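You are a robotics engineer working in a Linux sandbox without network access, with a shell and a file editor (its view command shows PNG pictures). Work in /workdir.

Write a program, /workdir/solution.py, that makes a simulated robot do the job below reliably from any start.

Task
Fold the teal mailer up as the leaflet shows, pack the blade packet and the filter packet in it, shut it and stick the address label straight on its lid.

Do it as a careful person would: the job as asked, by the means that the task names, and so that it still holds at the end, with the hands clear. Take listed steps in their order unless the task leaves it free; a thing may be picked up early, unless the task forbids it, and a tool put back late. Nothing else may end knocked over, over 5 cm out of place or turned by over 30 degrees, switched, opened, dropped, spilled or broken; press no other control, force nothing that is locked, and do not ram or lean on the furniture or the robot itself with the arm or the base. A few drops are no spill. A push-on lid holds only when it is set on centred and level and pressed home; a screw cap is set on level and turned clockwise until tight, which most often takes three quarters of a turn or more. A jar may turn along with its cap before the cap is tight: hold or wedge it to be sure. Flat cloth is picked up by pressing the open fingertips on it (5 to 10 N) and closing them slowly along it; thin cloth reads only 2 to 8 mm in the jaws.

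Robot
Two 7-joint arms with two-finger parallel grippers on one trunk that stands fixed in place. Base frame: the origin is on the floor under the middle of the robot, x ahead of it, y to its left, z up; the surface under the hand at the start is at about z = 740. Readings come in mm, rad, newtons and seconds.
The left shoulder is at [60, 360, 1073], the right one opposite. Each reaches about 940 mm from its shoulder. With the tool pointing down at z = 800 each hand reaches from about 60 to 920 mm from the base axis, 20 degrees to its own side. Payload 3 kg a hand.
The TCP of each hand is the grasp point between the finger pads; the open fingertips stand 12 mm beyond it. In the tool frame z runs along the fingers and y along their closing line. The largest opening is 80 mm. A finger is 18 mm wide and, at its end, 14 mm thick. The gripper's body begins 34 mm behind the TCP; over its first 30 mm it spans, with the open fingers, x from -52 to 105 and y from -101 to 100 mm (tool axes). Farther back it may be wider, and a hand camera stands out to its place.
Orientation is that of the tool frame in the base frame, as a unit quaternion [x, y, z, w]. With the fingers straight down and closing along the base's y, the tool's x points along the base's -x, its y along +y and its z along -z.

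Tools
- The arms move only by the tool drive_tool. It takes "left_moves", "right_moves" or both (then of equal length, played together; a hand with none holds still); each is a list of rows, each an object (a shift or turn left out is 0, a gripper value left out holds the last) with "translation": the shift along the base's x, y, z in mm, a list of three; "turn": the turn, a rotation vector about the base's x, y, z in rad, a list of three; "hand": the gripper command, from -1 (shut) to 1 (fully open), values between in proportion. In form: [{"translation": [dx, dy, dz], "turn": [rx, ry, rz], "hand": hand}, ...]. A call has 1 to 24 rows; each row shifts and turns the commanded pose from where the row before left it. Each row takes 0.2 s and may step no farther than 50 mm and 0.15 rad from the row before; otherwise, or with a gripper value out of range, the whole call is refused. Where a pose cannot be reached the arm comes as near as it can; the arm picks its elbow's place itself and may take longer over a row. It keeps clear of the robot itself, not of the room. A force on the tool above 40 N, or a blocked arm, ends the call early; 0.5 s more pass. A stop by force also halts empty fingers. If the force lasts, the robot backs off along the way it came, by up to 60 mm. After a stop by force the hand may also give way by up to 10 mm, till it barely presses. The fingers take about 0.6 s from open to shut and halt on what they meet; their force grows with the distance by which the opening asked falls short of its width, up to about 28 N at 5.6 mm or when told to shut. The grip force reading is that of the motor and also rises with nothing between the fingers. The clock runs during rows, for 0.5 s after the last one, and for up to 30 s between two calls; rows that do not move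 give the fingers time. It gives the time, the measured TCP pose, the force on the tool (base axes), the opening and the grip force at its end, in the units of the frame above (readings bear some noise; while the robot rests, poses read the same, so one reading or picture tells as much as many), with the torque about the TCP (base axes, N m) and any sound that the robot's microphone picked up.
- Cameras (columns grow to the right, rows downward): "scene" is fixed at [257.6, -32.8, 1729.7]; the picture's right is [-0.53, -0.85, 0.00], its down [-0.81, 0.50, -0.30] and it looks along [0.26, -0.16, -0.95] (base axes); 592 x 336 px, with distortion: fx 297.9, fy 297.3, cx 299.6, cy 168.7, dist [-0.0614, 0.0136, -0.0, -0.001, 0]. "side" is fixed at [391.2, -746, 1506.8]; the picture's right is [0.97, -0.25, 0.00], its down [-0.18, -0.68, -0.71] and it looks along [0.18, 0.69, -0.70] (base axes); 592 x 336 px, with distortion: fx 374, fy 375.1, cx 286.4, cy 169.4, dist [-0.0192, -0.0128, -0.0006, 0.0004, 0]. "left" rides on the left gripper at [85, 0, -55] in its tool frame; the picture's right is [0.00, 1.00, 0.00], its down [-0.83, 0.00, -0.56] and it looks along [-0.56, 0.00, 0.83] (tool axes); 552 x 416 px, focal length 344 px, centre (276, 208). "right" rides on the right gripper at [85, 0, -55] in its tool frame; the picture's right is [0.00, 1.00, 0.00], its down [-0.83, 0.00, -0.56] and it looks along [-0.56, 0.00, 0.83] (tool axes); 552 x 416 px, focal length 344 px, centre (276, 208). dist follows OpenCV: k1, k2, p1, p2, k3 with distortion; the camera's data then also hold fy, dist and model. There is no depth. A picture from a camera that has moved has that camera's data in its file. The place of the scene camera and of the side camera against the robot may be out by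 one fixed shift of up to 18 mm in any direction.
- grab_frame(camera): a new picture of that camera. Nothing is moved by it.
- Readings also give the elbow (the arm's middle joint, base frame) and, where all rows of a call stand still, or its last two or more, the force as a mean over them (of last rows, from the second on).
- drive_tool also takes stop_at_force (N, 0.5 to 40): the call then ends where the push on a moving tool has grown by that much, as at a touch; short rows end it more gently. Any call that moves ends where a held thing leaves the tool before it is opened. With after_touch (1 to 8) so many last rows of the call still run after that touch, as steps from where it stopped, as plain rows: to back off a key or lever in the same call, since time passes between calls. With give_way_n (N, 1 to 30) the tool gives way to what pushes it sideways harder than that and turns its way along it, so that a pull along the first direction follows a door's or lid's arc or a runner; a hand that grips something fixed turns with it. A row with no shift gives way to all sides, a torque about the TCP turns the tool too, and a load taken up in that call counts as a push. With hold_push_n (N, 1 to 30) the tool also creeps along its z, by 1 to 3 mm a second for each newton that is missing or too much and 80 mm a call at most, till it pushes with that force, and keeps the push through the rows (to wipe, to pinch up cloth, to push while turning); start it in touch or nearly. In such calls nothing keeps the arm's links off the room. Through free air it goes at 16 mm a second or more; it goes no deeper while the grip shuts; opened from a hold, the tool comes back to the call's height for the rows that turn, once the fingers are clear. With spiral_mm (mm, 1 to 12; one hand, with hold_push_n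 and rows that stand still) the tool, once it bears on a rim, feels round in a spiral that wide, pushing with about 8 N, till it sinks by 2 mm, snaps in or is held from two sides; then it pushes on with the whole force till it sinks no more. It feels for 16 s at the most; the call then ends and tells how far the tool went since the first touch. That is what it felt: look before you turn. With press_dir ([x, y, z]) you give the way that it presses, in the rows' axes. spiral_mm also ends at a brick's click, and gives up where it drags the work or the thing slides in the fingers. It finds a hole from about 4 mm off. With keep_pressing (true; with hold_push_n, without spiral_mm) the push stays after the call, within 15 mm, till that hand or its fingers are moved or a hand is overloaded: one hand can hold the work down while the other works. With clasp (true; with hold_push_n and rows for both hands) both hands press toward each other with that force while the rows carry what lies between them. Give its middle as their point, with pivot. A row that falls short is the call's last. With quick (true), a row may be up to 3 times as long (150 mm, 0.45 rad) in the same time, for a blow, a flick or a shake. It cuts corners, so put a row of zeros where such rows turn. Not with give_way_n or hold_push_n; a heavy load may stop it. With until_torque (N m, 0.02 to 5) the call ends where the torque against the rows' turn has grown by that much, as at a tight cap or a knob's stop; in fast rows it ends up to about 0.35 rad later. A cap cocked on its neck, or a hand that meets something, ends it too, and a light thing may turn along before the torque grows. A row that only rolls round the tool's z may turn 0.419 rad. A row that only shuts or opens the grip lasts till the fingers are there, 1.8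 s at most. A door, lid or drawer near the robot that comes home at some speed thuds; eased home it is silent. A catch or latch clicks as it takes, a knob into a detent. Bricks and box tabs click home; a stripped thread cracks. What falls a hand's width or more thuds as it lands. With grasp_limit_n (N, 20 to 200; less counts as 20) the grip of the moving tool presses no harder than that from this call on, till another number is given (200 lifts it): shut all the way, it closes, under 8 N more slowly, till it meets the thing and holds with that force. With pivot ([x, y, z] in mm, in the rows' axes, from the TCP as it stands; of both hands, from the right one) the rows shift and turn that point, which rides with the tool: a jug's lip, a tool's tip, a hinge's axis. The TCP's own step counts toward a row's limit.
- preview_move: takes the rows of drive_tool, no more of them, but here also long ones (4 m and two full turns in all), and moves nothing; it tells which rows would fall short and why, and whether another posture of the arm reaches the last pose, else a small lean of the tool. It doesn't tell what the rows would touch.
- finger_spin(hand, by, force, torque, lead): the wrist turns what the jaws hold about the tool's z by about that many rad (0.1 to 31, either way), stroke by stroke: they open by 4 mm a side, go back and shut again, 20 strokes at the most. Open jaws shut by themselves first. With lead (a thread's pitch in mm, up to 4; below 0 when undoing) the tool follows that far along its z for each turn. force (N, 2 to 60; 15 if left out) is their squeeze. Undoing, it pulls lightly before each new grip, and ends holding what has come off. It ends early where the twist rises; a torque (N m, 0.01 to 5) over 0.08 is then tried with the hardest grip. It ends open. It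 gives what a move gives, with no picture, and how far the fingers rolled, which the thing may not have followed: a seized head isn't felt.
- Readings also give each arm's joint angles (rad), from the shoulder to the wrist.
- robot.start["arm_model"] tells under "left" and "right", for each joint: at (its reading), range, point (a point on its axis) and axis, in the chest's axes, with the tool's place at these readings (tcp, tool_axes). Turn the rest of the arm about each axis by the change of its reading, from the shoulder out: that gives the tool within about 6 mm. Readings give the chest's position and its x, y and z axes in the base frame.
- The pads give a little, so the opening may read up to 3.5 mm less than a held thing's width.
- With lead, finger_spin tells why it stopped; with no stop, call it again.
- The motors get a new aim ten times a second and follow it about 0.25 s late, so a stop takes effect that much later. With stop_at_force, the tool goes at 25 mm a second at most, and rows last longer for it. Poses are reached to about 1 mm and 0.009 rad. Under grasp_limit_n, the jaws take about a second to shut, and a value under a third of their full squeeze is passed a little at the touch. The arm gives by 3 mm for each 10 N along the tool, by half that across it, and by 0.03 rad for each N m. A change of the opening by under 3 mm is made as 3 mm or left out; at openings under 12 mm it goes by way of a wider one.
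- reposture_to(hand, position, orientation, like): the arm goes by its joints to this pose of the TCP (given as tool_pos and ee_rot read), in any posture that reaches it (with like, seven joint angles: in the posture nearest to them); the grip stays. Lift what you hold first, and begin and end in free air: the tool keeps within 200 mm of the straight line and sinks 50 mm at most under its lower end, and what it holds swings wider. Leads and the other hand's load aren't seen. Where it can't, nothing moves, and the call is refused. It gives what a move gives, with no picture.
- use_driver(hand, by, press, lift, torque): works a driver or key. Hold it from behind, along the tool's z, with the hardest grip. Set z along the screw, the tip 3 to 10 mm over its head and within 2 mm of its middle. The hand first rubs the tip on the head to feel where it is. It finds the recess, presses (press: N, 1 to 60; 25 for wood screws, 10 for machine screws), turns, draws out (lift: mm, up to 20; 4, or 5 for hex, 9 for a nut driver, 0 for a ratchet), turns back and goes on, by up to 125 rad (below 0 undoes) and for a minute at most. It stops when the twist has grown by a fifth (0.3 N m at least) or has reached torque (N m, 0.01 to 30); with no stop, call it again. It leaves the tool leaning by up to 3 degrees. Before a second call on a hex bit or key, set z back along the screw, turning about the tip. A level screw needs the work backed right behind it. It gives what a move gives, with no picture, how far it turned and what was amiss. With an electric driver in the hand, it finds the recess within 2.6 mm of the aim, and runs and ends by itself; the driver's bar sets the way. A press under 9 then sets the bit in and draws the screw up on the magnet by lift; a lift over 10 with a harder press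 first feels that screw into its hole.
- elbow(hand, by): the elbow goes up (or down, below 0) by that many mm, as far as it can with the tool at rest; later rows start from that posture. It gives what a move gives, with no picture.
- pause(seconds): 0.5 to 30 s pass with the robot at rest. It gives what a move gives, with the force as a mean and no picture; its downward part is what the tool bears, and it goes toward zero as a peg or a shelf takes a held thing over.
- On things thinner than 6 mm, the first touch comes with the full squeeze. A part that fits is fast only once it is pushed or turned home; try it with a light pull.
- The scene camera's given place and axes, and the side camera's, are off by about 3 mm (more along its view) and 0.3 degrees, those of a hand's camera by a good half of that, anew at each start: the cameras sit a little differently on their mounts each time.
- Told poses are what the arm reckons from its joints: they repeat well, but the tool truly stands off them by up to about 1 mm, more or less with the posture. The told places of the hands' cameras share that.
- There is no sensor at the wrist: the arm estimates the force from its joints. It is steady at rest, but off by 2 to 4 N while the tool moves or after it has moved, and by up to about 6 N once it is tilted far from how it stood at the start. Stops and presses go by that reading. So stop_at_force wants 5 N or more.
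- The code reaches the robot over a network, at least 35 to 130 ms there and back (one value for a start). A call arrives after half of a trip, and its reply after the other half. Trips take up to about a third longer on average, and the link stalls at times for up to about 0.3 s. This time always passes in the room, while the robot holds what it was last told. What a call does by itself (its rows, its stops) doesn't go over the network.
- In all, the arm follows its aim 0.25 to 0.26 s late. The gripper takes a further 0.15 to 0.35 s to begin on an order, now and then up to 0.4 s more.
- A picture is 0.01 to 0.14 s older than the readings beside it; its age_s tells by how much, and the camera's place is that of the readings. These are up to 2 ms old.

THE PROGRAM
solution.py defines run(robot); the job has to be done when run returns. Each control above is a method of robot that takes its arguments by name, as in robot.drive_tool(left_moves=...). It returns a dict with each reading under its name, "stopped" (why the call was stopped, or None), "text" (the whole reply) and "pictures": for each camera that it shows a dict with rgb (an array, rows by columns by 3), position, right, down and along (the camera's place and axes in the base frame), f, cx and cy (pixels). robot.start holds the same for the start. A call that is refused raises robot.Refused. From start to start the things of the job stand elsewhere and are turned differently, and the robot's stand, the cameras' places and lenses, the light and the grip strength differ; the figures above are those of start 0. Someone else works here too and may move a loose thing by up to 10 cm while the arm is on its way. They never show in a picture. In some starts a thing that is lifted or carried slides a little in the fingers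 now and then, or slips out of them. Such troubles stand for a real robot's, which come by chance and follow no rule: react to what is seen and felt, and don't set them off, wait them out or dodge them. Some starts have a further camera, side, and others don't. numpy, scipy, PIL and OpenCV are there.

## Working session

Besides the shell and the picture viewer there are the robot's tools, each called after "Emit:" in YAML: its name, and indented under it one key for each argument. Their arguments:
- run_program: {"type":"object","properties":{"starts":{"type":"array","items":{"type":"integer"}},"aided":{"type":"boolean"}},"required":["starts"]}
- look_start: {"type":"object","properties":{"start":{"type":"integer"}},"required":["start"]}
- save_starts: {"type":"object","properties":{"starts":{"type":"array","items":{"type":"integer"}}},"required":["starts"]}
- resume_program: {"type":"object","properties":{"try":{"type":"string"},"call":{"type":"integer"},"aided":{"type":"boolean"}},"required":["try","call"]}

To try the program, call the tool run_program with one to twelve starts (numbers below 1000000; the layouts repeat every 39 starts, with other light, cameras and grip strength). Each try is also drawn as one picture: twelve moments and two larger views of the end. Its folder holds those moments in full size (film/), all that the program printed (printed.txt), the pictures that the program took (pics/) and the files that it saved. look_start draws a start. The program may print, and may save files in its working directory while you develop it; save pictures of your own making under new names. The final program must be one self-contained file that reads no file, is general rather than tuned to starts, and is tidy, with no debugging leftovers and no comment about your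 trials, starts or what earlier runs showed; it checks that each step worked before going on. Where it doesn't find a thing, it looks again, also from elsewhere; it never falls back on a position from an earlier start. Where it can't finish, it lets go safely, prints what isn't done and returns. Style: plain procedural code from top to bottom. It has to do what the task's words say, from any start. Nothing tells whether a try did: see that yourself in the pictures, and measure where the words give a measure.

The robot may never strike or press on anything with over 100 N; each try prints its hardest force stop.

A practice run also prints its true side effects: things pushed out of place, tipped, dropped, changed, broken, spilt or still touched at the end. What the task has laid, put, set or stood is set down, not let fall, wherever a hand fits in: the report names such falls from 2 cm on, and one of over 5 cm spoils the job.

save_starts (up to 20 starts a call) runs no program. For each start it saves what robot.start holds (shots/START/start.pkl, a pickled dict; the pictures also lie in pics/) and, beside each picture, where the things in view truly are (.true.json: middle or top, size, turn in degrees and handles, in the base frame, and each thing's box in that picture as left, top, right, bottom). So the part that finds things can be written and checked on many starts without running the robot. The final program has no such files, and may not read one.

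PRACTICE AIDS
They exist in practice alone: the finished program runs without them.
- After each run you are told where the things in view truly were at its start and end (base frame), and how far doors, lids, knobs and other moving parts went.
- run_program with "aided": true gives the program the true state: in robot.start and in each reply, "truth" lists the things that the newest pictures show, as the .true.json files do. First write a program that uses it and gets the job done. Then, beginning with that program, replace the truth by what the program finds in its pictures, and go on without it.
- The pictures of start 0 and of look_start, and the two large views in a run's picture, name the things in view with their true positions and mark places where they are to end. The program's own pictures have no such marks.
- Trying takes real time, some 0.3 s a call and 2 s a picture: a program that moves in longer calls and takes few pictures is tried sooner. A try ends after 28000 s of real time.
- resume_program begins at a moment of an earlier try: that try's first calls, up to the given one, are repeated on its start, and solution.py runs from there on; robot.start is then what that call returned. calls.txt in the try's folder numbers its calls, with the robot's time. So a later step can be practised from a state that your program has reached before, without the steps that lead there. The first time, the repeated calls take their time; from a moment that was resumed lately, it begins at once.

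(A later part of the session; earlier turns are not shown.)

Emit:
run_program:
  starts: [851,845,848,842,825,847,831,820,816,817,818,828]

```text
start 851: the program ran to its end; ended at 1046 s after 541 calls; force stops 0; side effects: none; picture: runs/082_start851/film.png
truly, at the start (base frame, mm): teal mailer middle [542.0, -45.0, 741.0], turned -93.0 degrees; blade packet middle [558.0, 264.0, 748.0], turned 160.0 degrees; teal mailer inside top [546.0, -45.0, 743.0], turned -93.0 degrees; filter packet middle [704.0, 207.0, 748.0], turned 163.0 degrees; address label middle [722.0, -279.0, 815.0], turned -65.0 degrees; teal mailer left inner wall middle [552.0, 137.0, 741.0], turned to 0.0 degrees (shut 90.0, open 0.0); teal mailer left wall top middle [550.0, 105.0, 741.0], turned to 0.0 degrees (shut 90.0, open 0.0); teal mailer left outer wall middle [548.0, 73.0, 741.0], turned to -0.0 degrees (shut 90.0, open 0.0); teal mailer left back ear middle [629.0, 59.0, 741.0], turned to 0.0 degrees (shut 90.0, open 0.0); yellow charging plug middle [674.0, 381.0, 746.0], turned -90.0 degrees; teal mailer left front ear middle [466.0, 68.0, 741.0], turned to -0.0 degrees (shut 90.0, open 0.0); red charging lead middle [553.0, 405.0, 743.0]; teal mailer left lid wing middle [712.0, 45.0, 741.0], turned to 0.0 degrees (shut 90.0, open 0.0); yellow charging plug middle [674.0, 429.0, 746.0], turned -90.0 degrees; teal mailer right inner wall middle [532.0, -226.0, 741.0], turned to 0.0 degrees (shut 90.0, open 0.0); teal mailer right wall top middle [534.0, -194.0, 741.0], turned to 0.0 degrees (shut 90.0, open 0.0)
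truly, at the end (base frame, mm): teal mailer middle [537.0, -45.0, 741.0], turned 87.0 degrees; blade packet middle [508.0, -42.0, 751.0], turned 87.0 degrees; teal mailer inside top [533.0, -45.0, 743.0], turned 87.0 degrees; filter packet middle [550.0, -45.0, 751.0], turned -93.0 degrees; address label middle [535.0, -24.0, 799.0], turned -93.0 degrees; teal mailer left wall top middle [532.0, -130.0, 800.0], turned to 89.2 degrees (shut 90.0, open 0.0); teal mailer right wall top middle [542.0, 40.0, 800.0], turned to 90.4 degrees (shut 90.0, open 0.0); teal mailer left outer wall middle [532.0, -134.0, 771.0], turned to 89.5 degrees (shut 90.0, open 0.0); teal mailer left lid wing middle [532.0, -121.0, 776.0], turned to 92.6 degrees (shut 90.0, open 0.0); teal mailer left inner wall middle [533.0, -126.0, 771.0], turned to 90.0 degrees (shut 90.0, open 0.0); teal mailer left front ear middle [563.0, -132.0, 769.0], turned to 89.5 degrees (shut 90.0, open 0.0); teal mailer right outer wall middle [542.0, 43.0, 771.0], turned to 89.5 degrees (shut 90.0, open 0.0); teal mailer right lid wing middle [541.0, 31.0, 776.0], turned to 90.8 degrees (shut 90.0, open 0.0); teal mailer left back ear middle [503.0, -128.0, 769.0], turned to 89.5 degrees (shut 90.0, open 0.0); teal mailer right inner wall middle [542.0, 36.0, 771.0], turned to 88.8 degrees (shut 90.0, open 0.0); teal mailer right back ear middle [513.0, 42.0, 769.0], turned to 89.5 degrees (shut 90.0, open 0.0)
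truly, parts that move: teal mailer left inner wall turns from 90 (shut) to 0 (open) degrees: 0 at the start, 0 to 108.8 on the way, 90 at the end; teal mailer left wall top turns from 90 (shut) to 0 (open) degrees: 0 at the start, 0 to 98.9 on the way, 89.2 at the end; teal mailer left outer wall turns from 90 (shut) to 0 (open) degrees: -0 at the start, -0 to 90.4 on the way, 89.5 at the end; teal mailer left back ear turns from 90 (shut) to 0 (open) degrees: 0 at the start, -0.9 to 134.8 on the way, 89.5 at the end; teal mailer left front ear turns from 90 (shut) to 0 (open) degrees: -0 at the start, -47.3 to 151.2 on the way, 89.5 at the end; teal mailer left lid wing turns from 90 (shut) to 0 (open) degrees: 0 at the start, 0 to 155.6 on the way, 92.6 at the end; teal mailer right inner wall turns from 90 (shut) to 0 (open) degrees: 0 at the start, -0.1 to 109.6 on the way, 88.8 at the end; teal mailer right wall top turns from 90 (shut) to 0 (open) degrees: 0 at the start, -0.1 to 99.2 on the way, 90.4 at the end
Trying from elsewhere: reposture_to was refused: it found no way there; nothing moved
Trying from elsewhere: reposture_to was refused: it found no way there; nothing moved
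Trying from elsewhere: reposture_to was refused: it found no way there; nothing moved
Trying from elsewhere: reposture_to was refused: it found no way there; nothing moved
Trying from elsewhere: reposture_to was refused: it found no way there; nothing moved
Trying from elsewhere: reposture_to was refused: it found no way there; nothing moved
The mailer is folded, packed, shut and labelled.

start 845: the program ran to its end; ended at 1055 s after 532 calls; force stops 0; side effects: none; picture: runs/082_start845/film.png
truly, at the start (base frame, mm): teal mailer middle [433.0, -33.0, 741.0], turned -86.0 degrees; blade packet middle [571.0, 187.0, 748.0], turned 8.0 degrees; teal mailer inside top [437.0, -32.0, 743.0], turned -86.0 degrees; filter packet middle [383.0, 232.0, 748.0], turned -21.0 degrees; address label middle [570.0, -335.0, 815.0], turned -83.0 degrees; label feeder middle [615.0, -330.0, 777.0], turned -83.0 degrees; mailer leaflet middle [826.0, -103.0, 885.0], turned -89.0 degrees; teal mailer right lid wing middle [606.0, -118.0, 741.0], turned to 0.0 degrees (shut 90.0, open 0.0); teal mailer left inner wall middle [419.0, 148.0, 741.0], turned to 0.0 degrees (shut 90.0, open 0.0); teal mailer left wall top middle [422.0, 117.0, 741.0], turned to 0.0 degrees (shut 90.0, open 0.0); teal mailer right back ear middle [523.0, -135.0, 741.0], turned to 0.0 degrees (shut 90.0, open 0.0); teal mailer left back ear middle [506.0, 82.0, 741.0], turned to 0.0 degrees (shut 90.0, open 0.0); teal mailer left outer wall middle [424.0, 85.0, 741.0], turned to -0.0 degrees (shut 90.0, open 0.0); teal mailer right inner wall middle [448.0, -214.0, 741.0], turned to 0.0 degrees (shut 90.0, open 0.0); teal mailer left lid wing middle [590.0, 78.0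, 741.0], turned to 0.0 degrees (shut 90.0, open 0.0); teal mailer right wall top middle [445.0, -182.0, 741.0], turned to 0.0 degrees (shut 90.0, open 0.0)
truly, at the end (base frame, mm): teal mailer middle [531.0, -40.0, 741.0], turned 87.0 degrees; blade packet middle [506.0, -38.0, 751.0], turned -94.0 degrees; teal mailer inside top [527.0, -40.0, 743.0], turned 87.0 degrees; filter packet middle [547.0, -40.0, 751.0], turned 87.0 degrees; address label middle [530.0, -22.0, 799.0], turned -96.0 degrees; label feeder middle [615.0, -330.0, 777.0], turned -83.0 degrees; teal mailer left wall top middle [526.0, -126.0, 800.0], turned to 88.1 degrees (shut 90.0, open 0.0); teal mailer right wall top middle [536.0, 45.0, 800.0], turned to 88.8 degrees (shut 90.0, open 0.0); teal mailer left outer wall middle [526.0, -129.0, 771.0], turned to 89.5 degrees (shut 90.0, open 0.0); teal mailer right outer wall middle [537.0, 48.0, 771.0], turned to 89.5 degrees (shut 90.0, open 0.0); teal mailer left lid wing middle [526.0, -116.0, 776.0], turned to 92.4 degrees (shut 90.0, open 0.0); teal mailer right lid wing middle [535.0, 36.0, 776.0], turned to 92.3 degrees (shut 90.0, open 0.0); teal mailer left front ear middle [557.0, -127.0, 769.0], turned to 89.5 degrees (shut 90.0, open 0.0); teal mailer left inner wall middle [526.0, -122.0, 771.0], turned to 91.2 degrees (shut 90.0, open 0.0); teal mailer right inner wall middle [536.0, 41.0, 771.0], turned to 90.5 degrees (shut 90.0, open 0.0); teal mailer right back ear middle [507.0, 46.0, 769.0], turned to 89.5 degrees (shut 90.0, open 0.0)
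truly, parts that move: teal mailer right lid wing turns from 90 (shut) to 0 (open) degrees: 0 at the start, 0 to 155 on the way, 92.3 at the end; teal mailer left inner wall turns from 90 (shut) to 0 (open) degrees: 0 at the start, 0 to 111 on the way, 91.2 at the end; teal mailer left wall top turns from 90 (shut) to 0 (open) degrees: 0 at the start, 0 to 99.2 on the way, 88.1 at the end; teal mailer right back ear turns from 90 (shut) to 0 (open) degrees: 0 at the start, -0.3 to 134.6 on the way, 89.5 at the end; teal mailer left back ear turns from 90 (shut) to 0 (open) degrees: 0 at the start, -0.6 to 135.1 on the way, 89.5 at the end; teal mailer left outer wall turns from 90 (shut) to 0 (open) degrees: -0 at the start, -0 to 90.5 on the way, 89.5 at the end; teal mailer right inner wall turns from 90 (shut) to 0 (open) degrees: 0 at the start, -0.3 to 110.5 on the way, 90.5 at the end; teal mailer left lid wing turns from 90 (shut) to 0 (open) degrees: 0 at the start, 0 to 155.3 on the way, 92.4 at the end
The mailer is folded, packed, shut and labelled.

start 848: the program ran to its end; ended at 1075 s after 531 calls; force stops 0; side effects: none; picture: runs/082_start848/film.png
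truly, at the start (base frame, mm): teal mailer middle [429.0, -145.0, 741.0], turned -70.0 degrees; blade packet middle [509.0, 182.0, 748.0], turned -150.0 degrees; teal mailer inside top [433.0, -143.0, 743.0], turned -70.0 degrees; filter packet middle [738.0, 166.0, 748.0], turned -116.0 degrees; address label middle [458.0, -462.0, 815.0], turned -66.0 degrees; label feeder middle [500.0, -444.0, 777.0], turned -66.0 degrees; teal mailer left back ear middle [468.0, -14.0, 741.0], turned to 0.0 degrees (shut 90.0, open 0.0); teal mailer right inner wall middle [492.0, -315.0, 741.0], turned to 0.0 degrees (shut 90.0, open 0.0); teal mailer left lid wing middle [550.0, 5.0, 741.0], turned to 0.0 degrees (shut 90.0, open 0.0); teal mailer right wall top middle [481.0, -285.0, 741.0], turned to 0.0 degrees (shut 90.0, open 0.0); teal mailer right back ear middle [544.0, -218.0, 741.0], turned to 0.0 degrees (shut 90.0, open 0.0); teal mailer left inner wall middle [366.0, 26.0, 741.0], turned to 0.0 degrees (shut 90.0, open 0.0); teal mailer left wall top middle [377.0, -4.0, 741.0], turned to 0.0 degrees (shut 90.0, open 0.0); teal mailer left outer wall middle [389.0, -34.0, 741.0], turned to -0.0 degrees (shut 90.0, open 0.0); teal mailer right outer wall middle [470.0, -255.0, 741.0], turned to -0.0 degrees (shut 90.0, open 0.0); teal mailer right lid wing middle [618.0, -180.0, 741.0], turned to 0.0 degrees (shut 90.0, open 0.0)
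truly, at the end (base frame, mm): teal mailer middle [531.0, -44.0, 741.0], turned 87.0 degrees; blade packet middle [502.0, -40.0, 751.0], turned 87.0 degrees; teal mailer inside top [527.0, -44.0, 743.0], turned 87.0 degrees; filter packet middle [545.0, -44.0, 751.0], turned -93.0 degrees; address label middle [529.0, -25.0, 799.0], turned -93.0 degrees; teal mailer left wall top middle [527.0, -129.0, 800.0], turned to 88.3 degrees (shut 90.0, open 0.0); teal mailer right wall top middle [535.0, 41.0, 800.0], turned to 88.9 degrees (shut 90.0, open 0.0); teal mailer left outer wall middle [526.0, -132.0, 771.0], turned to 89.5 degrees (shut 90.0, open 0.0); label feeder middle [500.0, -444.0, 777.0], turned -66.0 degrees; teal mailer left lid wing middle [526.0, -120.0, 776.0], turned to 92.2 degrees (shut 90.0, open 0.0); yellow charging plug middle [574.0, 281.0, 746.0], turned -90.0 degrees; teal mailer right outer wall middle [536.0, 44.0, 771.0], turned to 89.5 degrees (shut 90.0, open 0.0); teal mailer left inner wall middle [527.0, -125.0, 771.0], turned to 90.9 degrees (shut 90.0, open 0.0); teal mailer left front ear middle [557.0, -131.0, 769.0], turned to 89.5 degrees (shut 90.0, open 0.0); teal mailer right lid wing middle [534.0, 32.0, 776.0], turned to 91.4 degrees (shut 90.0, open 0.0); teal mailer right inner wall middle [535.0, 37.0, 771.0], turned to 90.4 degrees (shut 90.0, open 0.0)
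truly, parts that move: teal mailer left back ear turns from 90 (shut) to 0 (open) degrees: 0 at the start, -4.6 to 135.6 on the way, 89.5 at the end; teal mailer right inner wall turns from 90 (shut) to 0 (open) degrees: 0 at the start, -0.3 to 104.2 on the way, 90.4 at the end; teal mailer left lid wing turns from 90 (shut) to 0 (open) degrees: 0 at the start, 0 to 155.2 on the way, 92.2 at the end; teal mailer right wall top turns from 90 (shut) to 0 (open) degrees: 0 at the start, -0.4 to 99.1 on the way, 88.9 at the end; teal mailer right back ear turns from 90 (shut) to 0 (open) degrees: 0 at the start, -1 to 134.7 on the way, 89.5 at the end; teal mailer left inner wall turns from 90 (shut) to 0 (open) degrees: 0 at the start, 0 to 109.2 on the way, 90.9 at the end; teal mailer left wall top turns from 90 (shut) to 0 (open) degrees: 0 at the start, 0 to 99.1 on the way, 88.3 at the end; teal mailer left outer wall turns from 90 (shut) to 0 (open) degrees: -0 at the start, -0 to 90.4 on the way, 89.5 at the end
The mailer is folded, packed, shut and labelled.

start 842: the program ran to its end; ended at 1071 s after 534 calls; force stops 0; side effects: none; picture: runs/082_start842/film.png
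truly, at the start (base frame, mm): teal mailer middle [630.0, -21.0, 741.0], turned 52.0 degrees; blade packet middle [664.0, 245.0, 748.0], turned -87.0 degrees; teal mailer inside top [626.0, -19.0, 743.0], turned 52.0 degrees; filter packet middle [853.0, 243.0, 748.0], turned 180.0 degrees; address label middle [696.0, -330.0, 815.0], turned -90.0 degrees; teal mailer right lid wing middle [559.0, 157.0, 741.0], turned to 0.0 degrees (shut 90.0, open 0.0); teal mailer tuck flap middle [438.0, 126.0, 741.0], turned to -0.0 degrees (shut 90.0, open 0.0); teal mailer left inner wall middle [519.0, -165.0, 741.0], turned to 0.0 degrees (shut 90.0, open 0.0); teal mailer left wall top middle [538.0, -140.0, 741.0], turned to 0.0 degrees (shut 90.0, open 0.0); teal mailer left front ear middle [628.0, -157.0, 741.0], turned to -0.0 degrees (shut 90.0, open 0.0); teal mailer left outer wall middle [558.0, -115.0, 741.0], turned to -0.0 degrees (shut 90.0, open 0.0); teal mailer lid middle [499.0, 79.0, 741.0], turned to -0.0 degrees (shut 90.0, open 0.0); red charging lead middle [603.0, 405.0, 743.0]; teal mailer right back ear middle [631.0, 114.0, 741.0], turned to 0.0 degrees (shut 90.0, open 0.0); label feeder middle [742.0, -330.0, 777.0], turned -90.0 degrees; teal mailer left back ear middle [499.0, -58.0, 741.0], turned to 0.0 degrees (shut 90.0, open 0.0)
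truly, at the end (base frame, mm): teal mailer middle [536.0, -42.0, 741.0], turned 87.0 degrees; blade packet middle [506.0, -41.0, 751.0], turned -92.0 degrees; teal mailer inside top [532.0, -42.0, 743.0], turned 87.0 degrees; address label middle [533.0, -24.0, 799.0], turned -93.0 degrees; teal mailer left wall top middle [532.0, -127.0, 800.0], turned to 89.2 degrees (shut 90.0, open 0.0); teal mailer right wall top middle [540.0, 43.0, 800.0], turned to 89.4 degrees (shut 90.0, open 0.0); teal mailer left outer wall middle [532.0, -130.0, 771.0], turned to 89.5 degrees (shut 90.0, open 0.0); teal mailer right outer wall middle [540.0, 47.0, 771.0], turned to 89.5 degrees (shut 90.0, open 0.0); teal mailer left lid wing middle [532.0, -118.0, 776.0], turned to 92.2 degrees (shut 90.0, open 0.0); teal mailer right lid wing middle [539.0, 34.0, 776.0], turned to 92.1 degrees (shut 90.0, open 0.0); teal mailer left inner wall middle [533.0, -123.0, 771.0], turned to 90.1 degrees (shut 90.0, open 0.0); teal mailer left front ear middle [563.0, -128.0, 769.0], turned to 89.5 degrees (shut 90.0, open 0.0); teal mailer right inner wall middle [540.0, 40.0, 771.0], turned to 89.9 degrees (shut 90.0, open 0.0); teal mailer right back ear middle [510.0, 45.0, 769.0], turned to 89.5 degrees (shut 90.0, open 0.0); teal mailer left back ear middle [503.0, -125.0, 769.0], turned to 89.5 degrees (shut 90.0, open 0.0); teal mailer right front ear middle [571.0, 42.0, 769.0], turned to 89.5 degrees (shut 90.0, open 0.0)
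truly, parts that move: teal mailer right lid wing turns from 90 (shut) to 0 (open) degrees: 0 at the start, 0 to 154.9 on the way, 92.1 at the end; teal mailer tuck flap turns from 90 (shut) to 0 (open) degrees: -0 at the start, -17.1 to 171.1 on the way, 88.3 at the end; teal mailer left inner wall turns from 90 (shut) to 0 (open) degrees: 0 at the start, 0 to 107.9 on the way, 90.1 at the end; teal mailer left wall top turns from 90 (shut) to 0 (open) degrees: 0 at the start, 0 to 98.9 on the way, 89.2 at the end; teal mailer left front ear turns from 90 (shut) to 0 (open) degrees: -0 at the start, -53.1 to 149.9 on the way, 89.5 at the end; teal mailer left outer wall turns from 90 (shut) to 0 (open) degrees: -0 at the start, -0.2 to 90.5 on the way, 89.5 at the end; teal mailer lid turns from 90 (shut) to 0 (open) degrees: -0 at the start, -130.5 to 91.5 on the way, 91.2 at the end; teal mailer right back ear turns from 90 (shut) to 0 (open) degrees: 0 at the start, -0.5 to 135 on the way, 89.5 at the end
The mailer is folded, packed, shut and labelled.

start 825: the program ran to its end; ended at 1130 s after 553 calls; force stops 0; side effects: none; picture: runs/082_start825/film.png
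truly, at the start (base frame, mm): teal mailer middle [581.0, -101.0, 741.0], turned 68.0 degrees; blade packet middle [570.0, 259.0, 748.0], turned -81.0 degrees; teal mailer inside top [577.0, -100.0, 743.0], turned 68.0 degrees; filter packet middle [756.0, 263.0, 748.0], turned -16.0 degrees; address label middle [611.0, -366.0, 815.0], turned -86.0 degrees; teal mailer left front ear middle [616.0, -232.0, 741.0], turned to -0.0 degrees (shut 90.0, open 0.0); teal mailer right inner wall middle [650.0, 67.0, 741.0], turned to 0.0 degrees (shut 90.0, open 0.0); teal mailer left outer wall middle [537.0, -210.0, 741.0], turned to -0.0 degrees (shut 90.0, open 0.0); teal mailer left wall top middle [525.0, -240.0, 741.0], turned to 0.0 degrees (shut 90.0, open 0.0); label feeder middle [656.0, -362.0, 777.0], turned -86.0 degrees; teal mailer right wall top middle [638.0, 38.0, 741.0], turned to 0.0 degrees (shut 90.0, open 0.0); teal mailer left inner wall middle [513.0, -269.0, 741.0], turned to 0.0 degrees (shut 90.0, open 0.0); teal mailer right back ear middle [546.0, 30.0, 741.0], turned to 0.0 degrees (shut 90.0, open 0.0); teal mailer front wall middle [658.0, -132.0, 741.0], turned to 0.0 degrees (shut 90.0, open 0.0); teal mailer right outer wall middle [625.0, 8.0, 741.0], turned to -0.0 degrees (shut 90.0, open 0.0); teal mailer left back ear middle [465.0, -171.0, 741.0], turned to 0.0 degrees (shut 90.0, open 0.0)
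truly, at the end (base frame, mm): teal mailer middle [535.0, -44.0, 741.0], turned 87.0 degrees; teal mailer inside top [531.0, -44.0, 743.0], turned 87.0 degrees; address label middle [533.0, -26.0, 799.0], turned -93.0 degrees; teal mailer left wall top middle [530.0, -129.0, 800.0], turned to 88.7 degrees (shut 90.0, open 0.0); teal mailer right wall top middle [539.0, 41.0, 800.0], turned to 88.4 degrees (shut 90.0, open 0.0); label feeder middle [656.0, -362.0, 777.0], turned -86.0 degrees; teal mailer left outer wall middle [530.0, -132.0, 771.0], turned to 89.5 degrees (shut 90.0, open 0.0); teal mailer left lid wing middle [530.0, -120.0, 776.0], turned to 92.5 degrees (shut 90.0, open 0.0); teal mailer right outer wall middle [539.0, 45.0, 771.0], turned to 89.5 degrees (shut 90.0, open 0.0); teal mailer left inner wall middle [530.0, -125.0, 771.0], turned to 90.6 degrees (shut 90.0, open 0.0); teal mailer left front ear middle [561.0, -130.0, 769.0], turned to 89.5 degrees (shut 90.0, open 0.0); teal mailer right lid wing middle [538.0, 32.0, 776.0], turned to 92.3 degrees (shut 90.0, open 0.0); teal mailer right inner wall middle [539.0, 37.0, 771.0], turned to 90.9 degrees (shut 90.0, open 0.0); teal mailer left back ear middle [501.0, -127.0, 769.0], turned to 89.5 degrees (shut 90.0, open 0.0); teal mailer right back ear middle [510.0, 43.0, 769.0], turned to 89.5 degrees (shut 90.0, open 0.0); teal mailer right front ear middle [570.0, 40.0, 769.0], turned to 89.5 degrees (shut 90.0, open 0.0)
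truly, parts that move: teal mailer left front ear turns from 90 (shut) to 0 (open) degrees: -0 at the start, -55.1 to 151 on the way, 89.5 at the end; teal mailer right inner wall turns from 90 (shut) to 0 (open) degrees: 0 at the start, -0.1 to 110.8 on the way, 90.9 at the end; teal mailer left outer wall turns from 90 (shut) to 0 (open) degrees: -0 at the start, -0 to 90.5 on the way, 89.5 at the end; teal mailer left wall top turns from 90 (shut) to 0 (open) degrees: 0 at the start, 0 to 98.9 on the way, 88.7 at the end; teal mailer right wall top turns from 90 (shut) to 0 (open) degrees: 0 at the start, -0.1 to 99.3 on the way, 88.4 at the end; teal mailer left inner wall turns from 90 (shut) to 0 (open) degrees: 0 at the start, 0 to 108.5 on the way, 90.6 at the end; teal mailer right back ear turns from 90 (shut) to 0 (open) degrees: 0 at the start, -1.3 to 134.6 on the way, 89.5 at the end; teal mailer front wall turns from 90 (shut) to 0 (open) degrees: 0 at the start, 0 to 153.8 on the way, 89.3 at the end
The mailer is folded, packed, shut and labelled.

start 847: the program ran to its end; ended at 233 s after 162 calls; force stops 0; side effects: none; picture: runs/082_start847/film.png
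truly, at the start (base frame, mm): teal mailer middle [602.0, -66.0, 741.0], turned -54.0 degrees; blade packet middle [546.0, 209.0, 748.0], turned 49.0 degrees; teal mailer inside top [605.0, -64.0, 743.0], turned -54.0 degrees; filter packet middle [796.0, 308.0, 748.0], turned -163.0 degrees; address label middle [559.0, -330.0, 815.0], turned -114.0 degrees; teal mailer left inner wall middle [495.0, 80.0, 741.0], turned to 0.0 degrees (shut 90.0, open 0.0); teal mailer front wall middle [535.0, -115.0, 741.0], turned to 0.0 degrees (shut 90.0, open 0.0); teal mailer left wall top middle [514.0, 55.0, 741.0], turned to -0.0 degrees (shut 90.0, open 0.0); teal mailer right front ear middle [600.0, -202.0, 741.0], turned to -0.0 degrees (shut 90.0, open 0.0); teal mailer left back ear middle [604.0, 70.0, 741.0], turned to 0.0 degrees (shut 90.0, open 0.0); teal mailer left outer wall middle [533.0, 29.0, 741.0], turned to -0.0 degrees (shut 90.0, open 0.0); label feeder middle [600.0, -348.0, 777.0], turned -114.0 degrees; teal mailer right outer wall middle [671.0, -161.0, 741.0], turned to -0.0 degrees (shut 90.0, open 0.0); teal mailer left front ear middle [472.0, -27.0, 741.0], turned to -0.0 degrees (shut 90.0, open 0.0); teal mailer left lid wing middle [677.0, 110.0, 741.0], turned to 0.0 degrees (shut 90.0, open 0.0); teal mailer right wall top middle [690.0, -187.0, 741.0], turned to 0.0 degrees (shut 90.0, open 0.0)
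truly, at the end (base frame, mm): teal mailer middle [611.0, -2.0, 742.0], turned -51.0 degrees; blade packet middle [543.0, 287.0, 748.0], turned -180.0 degrees; teal mailer inside top [614.0, 1.0, 743.0], turned -51.0 degrees; filter packet middle [796.0, 308.0, 748.0], turned -163.0 degrees; address label middle [559.0, -330.0, 815.0], turned -114.0 degrees; label feeder middle [600.0, -348.0, 777.0], turned -114.0 degrees; teal mailer right front ear middle [617.0, -138.0, 742.0], turned to 0.1 degrees (shut 90.0, open 0.0); teal mailer left lid wing middle [676.0, 179.0, 742.0], turned to 0.0 degrees (shut 90.0, open 0.0); teal mailer left back ear middle [605.0, 134.0, 742.0], turned to 0.1 degrees (shut 90.0, open 0.0); red charging lead middle [603.0, 405.0, 743.0]; teal mailer right wall top middle [706.0, -118.0, 742.0], turned to 0.0 degrees (shut 90.0, open 0.0); teal mailer right inner wall middle [726.0, -142.0, 742.0], turned to -0.0 degrees (shut 90.0, open 0.0); teal mailer right outer wall middle [686.0, -93.0, 742.0], turned to 0.0 degrees (shut 90.0, open 0.0); yellow charging plug middle [724.0, 381.0, 746.0], turned -90.0 degrees; teal mailer left inner wall middle [496.0, 139.0, 742.0], turned to -0.0 degrees (shut 90.0, open 0.0); teal mailer front wall middle [547.0, -54.0, 741.0], turned to 0.0 degrees (shut 90.0, open 0.0)
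truly, parts that move: teal mailer left inner wall turns from 90 (shut) to 0 (open) degrees: 0 at the start, 0 to 0 on the way, -0 at the end; teal mailer front wall turns from 90 (shut) to 0 (open) degrees: 0 at the start, 0 to 0 on the way, 0 at the end; teal mailer left wall top turns from 90 (shut) to 0 (open) degrees: -0 at the start, -0 to -0 on the way, -0 at the end; teal mailer right front ear turns from 90 (shut) to 0 (open) degrees: -0 at the start, -0 to 0.1 on the way, 0.1 at the end; teal mailer left back ear turns from 90 (shut) to 0 (open) degrees: 0 at the start, 0 to 0.1 on the way, 0.1 at the end; teal mailer left outer wall turns from 90 (shut) to 0 (open) degrees: -0 at the start, -0 to -0 on the way, 0 at the end; teal mailer right outer wall turns from 90 (shut) to 0 (open) degrees: -0 at the start, -0 to -0 on the way, 0 at the end; teal mailer left front ear turns from 90 (shut) to 0 (open) degrees: -0 at the start, -0 to 0.1 on the way, 0.1 at the end
Trouble with folding the front: a pose was out of reach
Trying from elsewhere: reposture_to was refused: it found no way there; nothing moved
Trying from elsewhere: reposture_to was refused: it found no way there; nothing moved
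Trouble with folding the front: a pose was out of reach
Trying from elsewhere: reposture_to was refused: it found no way there; nothing moved
Trying from elsewhere: reposture_to was refused: it found no way there; nothing moved
Trouble with folding the front: a pose was out of reach
Trying from elsewhere: reposture_to was refused: it found no way there; nothing moved
Trying from elsewhere: reposture_to was refused: it found no way there; nothing moved
Trouble with folding the front: a pose was out of reach
Trying from elsewhere: reposture_to was refused: it found no way there; nothing moved
Trying from elsewhere: reposture_to was refused: it found no way there; nothing moved
Trouble with folding the front: a pose was out of reach
Trying from elsewhere: reposture_to was refused: it found no way there; nothing moved
Trying from elsewhere: reposture_to was refused: it found no way there; nothing moved
Trouble with folding the front: a pose was out of reach
Stopped (gave up on folding the front). Not done: folding the mailer, packing it, shutting it, labelling it.

start 831: the program ran to its end; ended at 983 s after 487 calls; force stops 0; side effects: none; picture: runs/082_start831/film.png
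truly, at the start (base frame, mm): teal mailer middle [606.0, -31.0, 741.0], turned -87.0 degrees; blade packet middle [647.0, 283.0, 748.0], turned -179.0 degrees; teal mailer inside top [610.0, -31.0, 743.0], turned -87.0 degrees; filter packet middle [703.0, 160.0, 748.0], turned 64.0 degrees; address label middle [720.0, -355.0, 815.0], turned -81.0 degrees; teal mailer right inner wall middle [615.0, -212.0, 741.0], turned to 0.0 degrees (shut 90.0, open 0.0); teal mailer right wall top middle [614.0, -181.0, 741.0], turned to 0.0 degrees (shut 90.0, open 0.0); red charging lead middle [603.0, 355.0, 743.0]; label feeder middle [764.0, -348.0, 777.0], turned -81.0 degrees; teal mailer right outer wall middle [612.0, -148.0, 741.0], turned to -0.0 degrees (shut 90.0, open 0.0); teal mailer right front ear middle [530.0, -144.0, 741.0], turned to -0.0 degrees (shut 90.0, open 0.0); yellow charging plug middle [724.0, 331.0, 746.0], turned -90.0 degrees; teal mailer left inner wall middle [597.0, 150.0, 741.0], turned to 0.0 degrees (shut 90.0, open 0.0); teal mailer right back ear middle [693.0, -135.0, 741.0], turned to 0.0 degrees (shut 90.0, open 0.0); yellow charging plug middle [724.0, 379.0, 746.0], turned -90.0 degrees; teal mailer left wall top middle [598.0, 119.0, 741.0], turned to 0.0 degrees (shut 90.0, open 0.0)
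truly, at the end (base frame, mm): teal mailer middle [539.0, -41.0, 741.0], turned 87.0 degrees; blade packet middle [510.0, -41.0, 751.0], turned 87.0 degrees; teal mailer inside top [535.0, -41.0, 743.0], turned 87.0 degrees; filter packet middle [551.0, -44.0, 751.0], turned -93.0 degrees; address label middle [538.0, -21.0, 799.0], turned -94.0 degrees; teal mailer left wall top middle [534.0, -127.0, 800.0], turned to 88.9 degrees (shut 90.0, open 0.0); teal mailer right wall top middle [544.0, 44.0, 800.0], turned to 88.7 degrees (shut 90.0, open 0.0); teal mailer left outer wall middle [534.0, -130.0, 771.0], turned to 89.5 degrees (shut 90.0, open 0.0); teal mailer left lid wing middle [534.0, -118.0, 776.0], turned to 90.8 degrees (shut 90.0, open 0.0); teal mailer right outer wall middle [545.0, 47.0, 771.0], turned to 89.5 degrees (shut 90.0, open 0.0); teal mailer left inner wall middle [534.0, -123.0, 771.0], turned to 90.4 degrees (shut 90.0, open 0.0); teal mailer left front ear middle [565.0, -128.0, 770.0], turned to 89.5 degrees (shut 90.0, open 0.0); teal mailer right lid wing middle [543.0, 35.0, 776.0], turned to 91.3 degrees (shut 90.0, open 0.0); teal mailer right inner wall middle [544.0, 40.0, 771.0], turned to 90.6 degrees (shut 90.0, open 0.0); teal mailer right back ear middle [515.0, 45.0, 769.0], turned to 89.5 degrees (shut 90.0, open 0.0); teal mailer left back ear middle [504.0, -125.0, 769.0], turned to 89.5 degrees (shut 90.0, open 0.0)
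truly, parts that move: teal mailer right inner wall turns from 90 (shut) to 0 (open) degrees: 0 at the start, -0.1 to 111.2 on the way, 90.6 at the end; teal mailer right wall top turns from 90 (shut) to 0 (open) degrees: 0 at the start, -0.2 to 99.1 on the way, 88.7 at the end; teal mailer right outer wall turns from 90 (shut) to 0 (open) degrees: -0 at the start, -0.5 to 90.5 on the way, 89.5 at the end; teal mailer right front ear turns from 90 (shut) to 0 (open) degrees: -0 at the start, -52.7 to 150.3 on the way, 89.5 at the end; teal mailer left inner wall turns from 90 (shut) to 0 (open) degrees: 0 at the start, 0 to 109.5 on the way, 90.4 at the end; teal mailer right back ear turns from 90 (shut) to 0 (open) degrees: 0 at the start, -0.5 to 134.8 on the way, 89.5 at the end; teal mailer left wall top turns from 90 (shut) to 0 (open) degrees: 0 at the start, 0 to 99 on the way, 88.9 at the end; teal mailer right lid wing turns from 90 (shut) to 0 (open) degrees: 0 at the start, 0 to 153.8 on the way, 91.3 at the end
The mailer is folded, packed, shut and labelled.

start 820: the program ran to its end; ended at 1139 s after 581 calls; force stops 1, the hardest at 40 N; side effects: none; picture: runs/082_start820/film.png
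truly, at the start (base frame, mm): teal mailer middle [495.0, -83.0, 741.0], turned -85.0 degrees; blade packet middle [776.0, 234.0, 748.0], turned 45.0 degrees; teal mailer inside top [499.0, -83.0, 743.0], turned -85.0 degrees; filter packet middle [784.0, 70.0, 748.0], turned -18.0 degrees; address label middle [674.0, -301.0, 815.0], turned -92.0 degrees; teal mailer right inner wall middle [513.0, -264.0, 741.0], turned to 0.0 degrees (shut 90.0, open 0.0); teal mailer right wall top middle [509.0, -232.0, 741.0], turned to 0.0 degrees (shut 90.0, open 0.0); teal mailer right outer wall middle [506.0, -200.0, 741.0], turned to -0.0 degrees (shut 90.0, open 0.0); label feeder middle [720.0, -303.0, 777.0], turned -92.0 degrees; teal mailer right front ear middle [424.0, -199.0, 741.0], turned to -0.0 degrees (shut 90.0, open 0.0); teal mailer right back ear middle [587.0, -184.0, 741.0], turned to 0.0 degrees (shut 90.0, open 0.0); teal mailer left back ear middle [566.0, 33.0, 741.0], turned to 0.0 degrees (shut 90.0, open 0.0); teal mailer left inner wall middle [478.0, 98.0, 741.0], turned to 0.0 degrees (shut 90.0, open 0.0); teal mailer left lid wing middle [650.0, 30.0, 741.0], turned to 0.0 degrees (shut 90.0, open 0.0); teal mailer left wall top middle [481.0, 66.0, 741.0], turned to 0.0 degrees (shut 90.0, open 0.0); teal mailer left outer wall middle [484.0, 34.0, 741.0], turned to -0.0 degrees (shut 90.0, open 0.0)
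truly, at the end (base frame, mm): teal mailer middle [539.0, -44.0, 741.0], turned 87.0 degrees; blade packet middle [511.0, -39.0, 751.0], turned -92.0 degrees; teal mailer inside top [535.0, -43.0, 743.0], turned 87.0 degrees; filter packet middle [555.0, -42.0, 751.0], turned 87.0 degrees; address label middle [538.0, -21.0, 799.0], turned -94.0 degrees; teal mailer left wall top middle [534.0, -129.0, 800.0], turned to 88.8 degrees (shut 90.0, open 0.0); teal mailer right wall top middle [544.0, 42.0, 800.0], turned to 88.9 degrees (shut 90.0, open 0.0); teal mailer left outer wall middle [534.0, -132.0, 771.0], turned to 89.5 degrees (shut 90.0, open 0.0); teal mailer left lid wing middle [534.0, -119.0, 776.0], turned to 92.8 degrees (shut 90.0, open 0.0); teal mailer left front ear middle [565.0, -130.0, 769.0], turned to 89.5 degrees (shut 90.0, open 0.0); teal mailer left inner wall middle [534.0, -125.0, 771.0], turned to 90.5 degrees (shut 90.0, open 0.0); teal mailer right outer wall middle [544.0, 45.0, 771.0], turned to 89.5 degrees (shut 90.0, open 0.0); teal mailer right lid wing middle [543.0, 33.0, 776.0], turned to 90.9 degrees (shut 90.0, open 0.0); teal mailer left back ear middle [504.0, -127.0, 769.0], turned to 89.5 degrees (shut 90.0, open 0.0); teal mailer right inner wall middle [544.0, 38.0, 771.0], turned to 90.4 degrees (shut 90.0, open 0.0); teal mailer right back ear middle [514.0, 43.0, 769.0], turned to 89.5 degrees (shut 90.0, open 0.0)
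truly, parts that move: teal mailer right inner wall turns from 90 (shut) to 0 (open) degrees: 0 at the start, -0.2 to 110.9 on the way, 90.4 at the end; teal mailer right wall top turns from 90 (shut) to 0 (open) degrees: 0 at the start, -0.3 to 98.3 on the way, 88.9 at the end; teal mailer right outer wall turns from 90 (shut) to 0 (open) degrees: -0 at the start, -1.4 to 90.4 on the way, 89.5 at the end; teal mailer right front ear turns from 90 (shut) to 0 (open) degrees: -0 at the start, -59.8 to 149.8 on the way, 89.5 at the end; teal mailer right back ear turns from 90 (shut) to 0 (open) degrees: 0 at the start, -1.4 to 134.7 on the way, 89.5 at the end; teal mailer left back ear turns from 90 (shut) to 0 (open) degrees: 0 at the start, -1.8 to 135.5 on the way, 89.5 at the end; teal mailer left inner wall turns from 90 (shut) to 0 (open) degrees: 0 at the start, 0 to 111.3 on the way, 90.5 at the end; teal mailer left lid wing turns from 90 (shut) to 0 (open) degrees: 0 at the start, 0 to 155.9 on the way, 92.8 at the end
Trying from elsewhere: the blade packet is not to be seen
Trouble with folding the front: stopped in row 9 (left hand): the force on the tool passed its limit at 40 N (the readings are from after the stop); the commanded pose is now the measured one
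The mailer is folded, packed, shut and labelled.

start 816: the program ran to its end; ended at 1128 s after 575 calls; force stops 1, the hardest at 40 N; side effects: none; picture: runs/082_start816/film.png
truly, at the start (base frame, mm): teal mailer middle [439.0, -127.0, 741.0], turned -111.0 degrees; blade packet middle [549.0, 205.0, 748.0], turned 154.0 degrees; teal mailer inside top [442.0, -129.0, 743.0], turned -111.0 degrees; filter packet middle [663.0, 175.0, 748.0], turned -29.0 degrees; address label middle [549.0, -392.0, 815.0], turned -101.0 degrees; teal mailer left inner wall middle [504.0, 42.0, 741.0], turned to 0.0 degrees (shut 90.0, open 0.0); label feeder middle [593.0, -400.0, 777.0], turned -101.0 degrees; teal mailer right back ear middle [475.0, -258.0, 741.0], turned to 0.0 degrees (shut 90.0, open 0.0); teal mailer left wall top middle [493.0, 12.0, 741.0], turned to 0.0 degrees (shut 90.0, open 0.0); teal mailer right lid wing middle [557.0, -279.0, 741.0], turned to 0.0 degrees (shut 90.0, open 0.0); yellow charging plug middle [574.0, 331.0, 746.0], turned -90.0 degrees; teal mailer right wall top middle [384.0, -267.0, 741.0], turned to 0.0 degrees (shut 90.0, open 0.0); teal mailer right outer wall middle [396.0, -237.0, 741.0], turned to -0.0 degrees (shut 90.0, open 0.0); teal mailer right inner wall middle [373.0, -297.0, 741.0], turned to 0.0 degrees (shut 90.0, open 0.0); teal mailer left outer wall middle [481.0, -18.0, 741.0], turned to -0.0 degrees (shut 90.0, open 0.0); teal mailer back wall middle [516.0, -158.0, 741.0], turned to -0.0 degrees (shut 90.0, open 0.0)
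truly, at the end (base frame, mm): teal mailer middle [532.0, -41.0, 741.0], turned 87.0 degrees; blade packet middle [504.0, -35.0, 751.0], turned 87.0 degrees; teal mailer inside top [528.0, -41.0, 743.0], turned 87.0 degrees; filter packet middle [546.0, -39.0, 751.0], turned 88.0 degrees; address label middle [531.0, -19.0, 799.0], turned -93.0 degrees; teal mailer left wall top middle [527.0, -126.0, 800.0], turned to 88.6 degrees (shut 90.0, open 0.0); teal mailer right wall top middle [537.0, 44.0, 800.0], turned to 89.1 degrees (shut 90.0, open 0.0); label feeder middle [593.0, -400.0, 777.0], turned -101.0 degrees; teal mailer left outer wall middle [527.0, -129.0, 771.0], turned to 89.5 degrees (shut 90.0, open 0.0); teal mailer left lid wing middle [527.0, -117.0, 776.0], turned to 91.5 degrees (shut 90.0, open 0.0); teal mailer right outer wall middle [537.0, 48.0, 771.0], turned to 89.5 degrees (shut 90.0, open 0.0); teal mailer left inner wall middle [527.0, -122.0, 771.0], turned to 90.7 degrees (shut 90.0, open 0.0); teal mailer left front ear middle [558.0, -128.0, 769.0], turned to 89.5 degrees (shut 90.0, open 0.0); teal mailer right lid wing middle [535.0, 35.0, 776.0], turned to 92.6 degrees (shut 90.0, open 0.0); teal mailer right inner wall middle [536.0, 40.0, 771.0], turned to 90.2 degrees (shut 90.0, open 0.0); teal mailer left back ear middle [497.0, -124.0, 769.0], turned to 89.5 degrees (shut 90.0, open 0.0)
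truly, parts that move: teal mailer left inner wall turns from 90 (shut) to 0 (open) degrees: 0 at the start, 0 to 109.3 on the way, 90.7 at the end; teal mailer right back ear turns from 90 (shut) to 0 (open) degrees: 0 at the start, -0.6 to 134.8 on the way, 89.5 at the end; teal mailer left wall top turns from 90 (shut) to 0 (open) degrees: 0 at the start, 0 to 99 on the way, 88.6 at the end; teal mailer right lid wing turns from 90 (shut) to 0 (open) degrees: 0 at the start, 0 to 155.6 on the way, 92.6 at the end; teal mailer right wall top turns from 90 (shut) to 0 (open) degrees: 0 at the start, -0.2 to 99.2 on the way, 89.1 at the end; teal mailer right outer wall turns from 90 (shut) to 0 (open) degrees: -0 at the start, -1.1 to 90.4 on the way, 89.5 at the end; teal mailer right inner wall turns from 90 (shut) to 0 (open) degrees: 0 at the start, -0.1 to 105.4 on the way, 90.2 at the end; teal mailer left outer wall turns from 90 (shut) to 0 (open) degrees: -0 at the start, -0 to 90.5 on the way, 89.5 at the end
Trouble with folding the front: stopped in row 3 (right hand): the force on the tool passed its limit at 40 N (the readings are from after the stop); the commanded pose is now the measured one
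The mailer is folded, packed, shut and labelled.

start 817: the program ran to its end; ended at 1067 s after 531 calls; force stops 0; side effects: none; picture: runs/082_start817/film.png
truly, at the start (base frame, mm): teal mailer middle [612.0, -98.0, 741.0], turned -57.0 degrees; blade packet middle [532.0, 212.0, 748.0], turned -75.0 degrees; teal mailer inside top [615.0, -96.0, 743.0], turned -57.0 degrees; filter packet middle [803.0, 149.0, 748.0], turned -179.0 degrees; address label middle [762.0, -477.0, 815.0], turned -78.0 degrees; teal mailer right front ear middle [602.0, -233.0, 741.0], turned to -0.0 degrees (shut 90.0, open 0.0); teal mailer left lid wing middle [698.0, 74.0, 741.0], turned to 0.0 degrees (shut 90.0, open 0.0); yellow charging plug middle [724.0, 281.0, 746.0], turned -90.0 degrees; red charging lead middle [603.0, 305.0, 743.0]; teal mailer left back ear middle [622.0, 38.0, 741.0], turned to 0.0 degrees (shut 90.0, open 0.0); teal mailer left inner wall middle [514.0, 55.0, 741.0], turned to 0.0 degrees (shut 90.0, open 0.0); yellow charging plug middle [724.0, 329.0, 746.0], turned -90.0 degrees; teal mailer front wall middle [543.0, -143.0, 741.0], turned to 0.0 degrees (shut 90.0, open 0.0); teal mailer left wall top middle [531.0, 28.0, 741.0], turned to 0.0 degrees (shut 90.0, open 0.0); teal mailer left outer wall middle [548.0, 1.0, 741.0], turned to -0.0 degrees (shut 90.0, open 0.0); teal mailer right outer wall middle [676.0, -197.0, 741.0], turned to -0.0 degrees (shut 90.0, open 0.0)
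truly, at the end (base frame, mm): teal mailer middle [535.0, -44.0, 741.0], turned 87.0 degrees; blade packet middle [506.0, -46.0, 751.0], turned -93.0 degrees; teal mailer inside top [531.0, -44.0, 743.0], turned 87.0 degrees; filter packet middle [549.0, -45.0, 751.0], turned -93.0 degrees; address label middle [533.0, -24.0, 799.0], turned -92.0 degrees; teal mailer left wall top middle [531.0, -130.0, 800.0], turned to 89.0 degrees (shut 90.0, open 0.0); teal mailer right wall top middle [540.0, 41.0, 800.0], turned to 89.5 degrees (shut 90.0, open 0.0); teal mailer left outer wall middle [531.0, -133.0, 771.0], turned to 89.5 degrees (shut 90.0, open 0.0); teal mailer right outer wall middle [540.0, 44.0, 771.0], turned to 89.5 degrees (shut 90.0, open 0.0); teal mailer left lid wing middle [531.0, -121.0, 776.0], turned to 91.9 degrees (shut 90.0, open 0.0); teal mailer right lid wing middle [538.0, 31.0, 776.0], turned to 92.8 degrees (shut 90.0, open 0.0); teal mailer left inner wall middle [531.0, -126.0, 771.0], turned to 90.3 degrees (shut 90.0, open 0.0); teal mailer left front ear middle [562.0, -131.0, 769.0], turned to 89.5 degrees (shut 90.0, open 0.0); teal mailer right inner wall middle [539.0, 37.0, 771.0], turned to 89.8 degrees (shut 90.0, open 0.0); teal mailer right back ear middle [510.0, 42.0, 769.0], turned to 89.5 degrees (shut 90.0, open 0.0); teal mailer left back ear middle [501.0, -128.0, 769.0], turned to 89.5 degrees (shut 90.0, open 0.0)
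truly, parts that move: teal mailer right front ear turns from 90 (shut) to 0 (open) degrees: -0 at the start, -47.2 to 148.9 on the way, 89.5 at the end; teal mailer left lid wing turns from 90 (shut) to 0 (open) degrees: 0 at the start, 0 to 154.5 on the way, 91.9 at the end; teal mailer left back ear turns from 90 (shut) to 0 (open) degrees: 0 at the start, -0.2 to 135.2 on the way, 89.5 at the end; teal mailer left inner wall turns from 90 (shut) to 0 (open) degrees: 0 at the start, 0 to 109.5 on the way, 90.3 at the end; teal mailer front wall turns from 90 (shut) to 0 (open) degrees: 0 at the start, 0 to 151.5 on the way, 89.1 at the end; teal mailer left wall top turns from 90 (shut) to 0 (open) degrees: 0 at the start, 0 to 99 on the way, 89 at the end; teal mailer left outer wall turns from 90 (shut) to 0 (open) degrees: -0 at the start, -0 to 90.5 on the way, 89.5 at the end; teal mailer right outer wall turns from 90 (shut) to 0 (open) degrees: -0 at the start, -0.7 to 90.5 on the way, 89.5 at the end
Trying from elsewhere: reposture_to was refused: it found no way there; nothing moved
Trying from elsewhere: reposture_to was refused: it found no way there; nothing moved
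The mailer is folded, packed, shut and labelled.

start 818: the program ran to its end; ended at 1101 s after 553 calls; force stops 0; side effects: none; picture: runs/082_start818/film.png
truly, at the start (base frame, mm): teal mailer middle [521.0, -141.0, 741.0], turned -77.0 degrees; blade packet middle [708.0, 123.0, 748.0], turned -109.0 degrees; teal mailer inside top [525.0, -140.0, 743.0], turned -77.0 degrees; filter packet middle [555.0, 105.0, 748.0], turned 113.0 degrees; address label middle [655.0, -330.0, 815.0], turned -88.0 degrees; teal mailer left inner wall middle [480.0, 36.0, 741.0], turned to 0.0 degrees (shut 90.0, open 0.0); teal mailer left wall top middle [487.0, 5.0, 741.0], turned to 0.0 degrees (shut 90.0, open 0.0); teal mailer left back ear middle [576.0, -16.0, 741.0], turned to 0.0 degrees (shut 90.0, open 0.0); yellow charging plug middle [624.0, 331.0, 746.0], turned -90.0 degrees; teal mailer left lid wing middle [659.0, -8.0, 741.0], turned to 0.0 degrees (shut 90.0, open 0.0); teal mailer left outer wall middle [494.0, -26.0, 741.0], turned to -0.0 degrees (shut 90.0, open 0.0); red charging lead middle [503.0, 355.0, 743.0]; yellow charging plug middle [624.0, 379.0, 746.0], turned -90.0 degrees; teal mailer right front ear middle [466.0, -265.0, 741.0], turned to -0.0 degrees (shut 90.0, open 0.0); teal mailer left front ear middle [417.0, -53.0, 741.0], turned to -0.0 degrees (shut 90.0, open 0.0); teal mailer front wall middle [440.0, -159.0, 741.0], turned to 0.0 degrees (shut 90.0, open 0.0)
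truly, at the end (base frame, mm): teal mailer middle [535.0, -42.0, 741.0], turned 86.0 degrees; blade packet middle [506.0, -36.0, 751.0], turned -93.0 degrees; teal mailer inside top [531.0, -42.0, 743.0], turned 86.0 degrees; filter packet middle [549.0, -42.0, 751.0], turned 86.0 degrees; address label middle [533.0, -22.0, 799.0], turned -94.0 degrees; teal mailer left wall top middle [529.0, -127.0, 800.0], turned to 88.3 degrees (shut 90.0, open 0.0); teal mailer right wall top middle [541.0, 43.0, 800.0], turned to 88.1 degrees (shut 90.0, open 0.0); teal mailer left outer wall middle [529.0, -130.0, 771.0], turned to 89.5 degrees (shut 90.0, open 0.0); teal mailer left lid wing middle [529.0, -118.0, 776.0], turned to 92.1 degrees (shut 90.0, open 0.0); teal mailer right outer wall middle [541.0, 47.0, 771.0], turned to 89.5 degrees (shut 90.0, open 0.0); teal mailer left front ear middle [560.0, -129.0, 769.0], turned to 89.5 degrees (shut 90.0, open 0.0); teal mailer left inner wall middle [529.0, -123.0, 771.0], turned to 91.0 degrees (shut 90.0, open 0.0); teal mailer right lid wing middle [540.0, 34.0, 776.0], turned to 91.7 degrees (shut 90.0, open 0.0); teal mailer right inner wall middle [541.0, 39.0, 771.0], turned to 91.1 degrees (shut 90.0, open 0.0); teal mailer right back ear middle [511.0, 45.0, 769.0], turned to 89.5 degrees (shut 90.0, open 0.0); label feeder middle [700.0, -328.0, 777.0], turned -88.0 degrees
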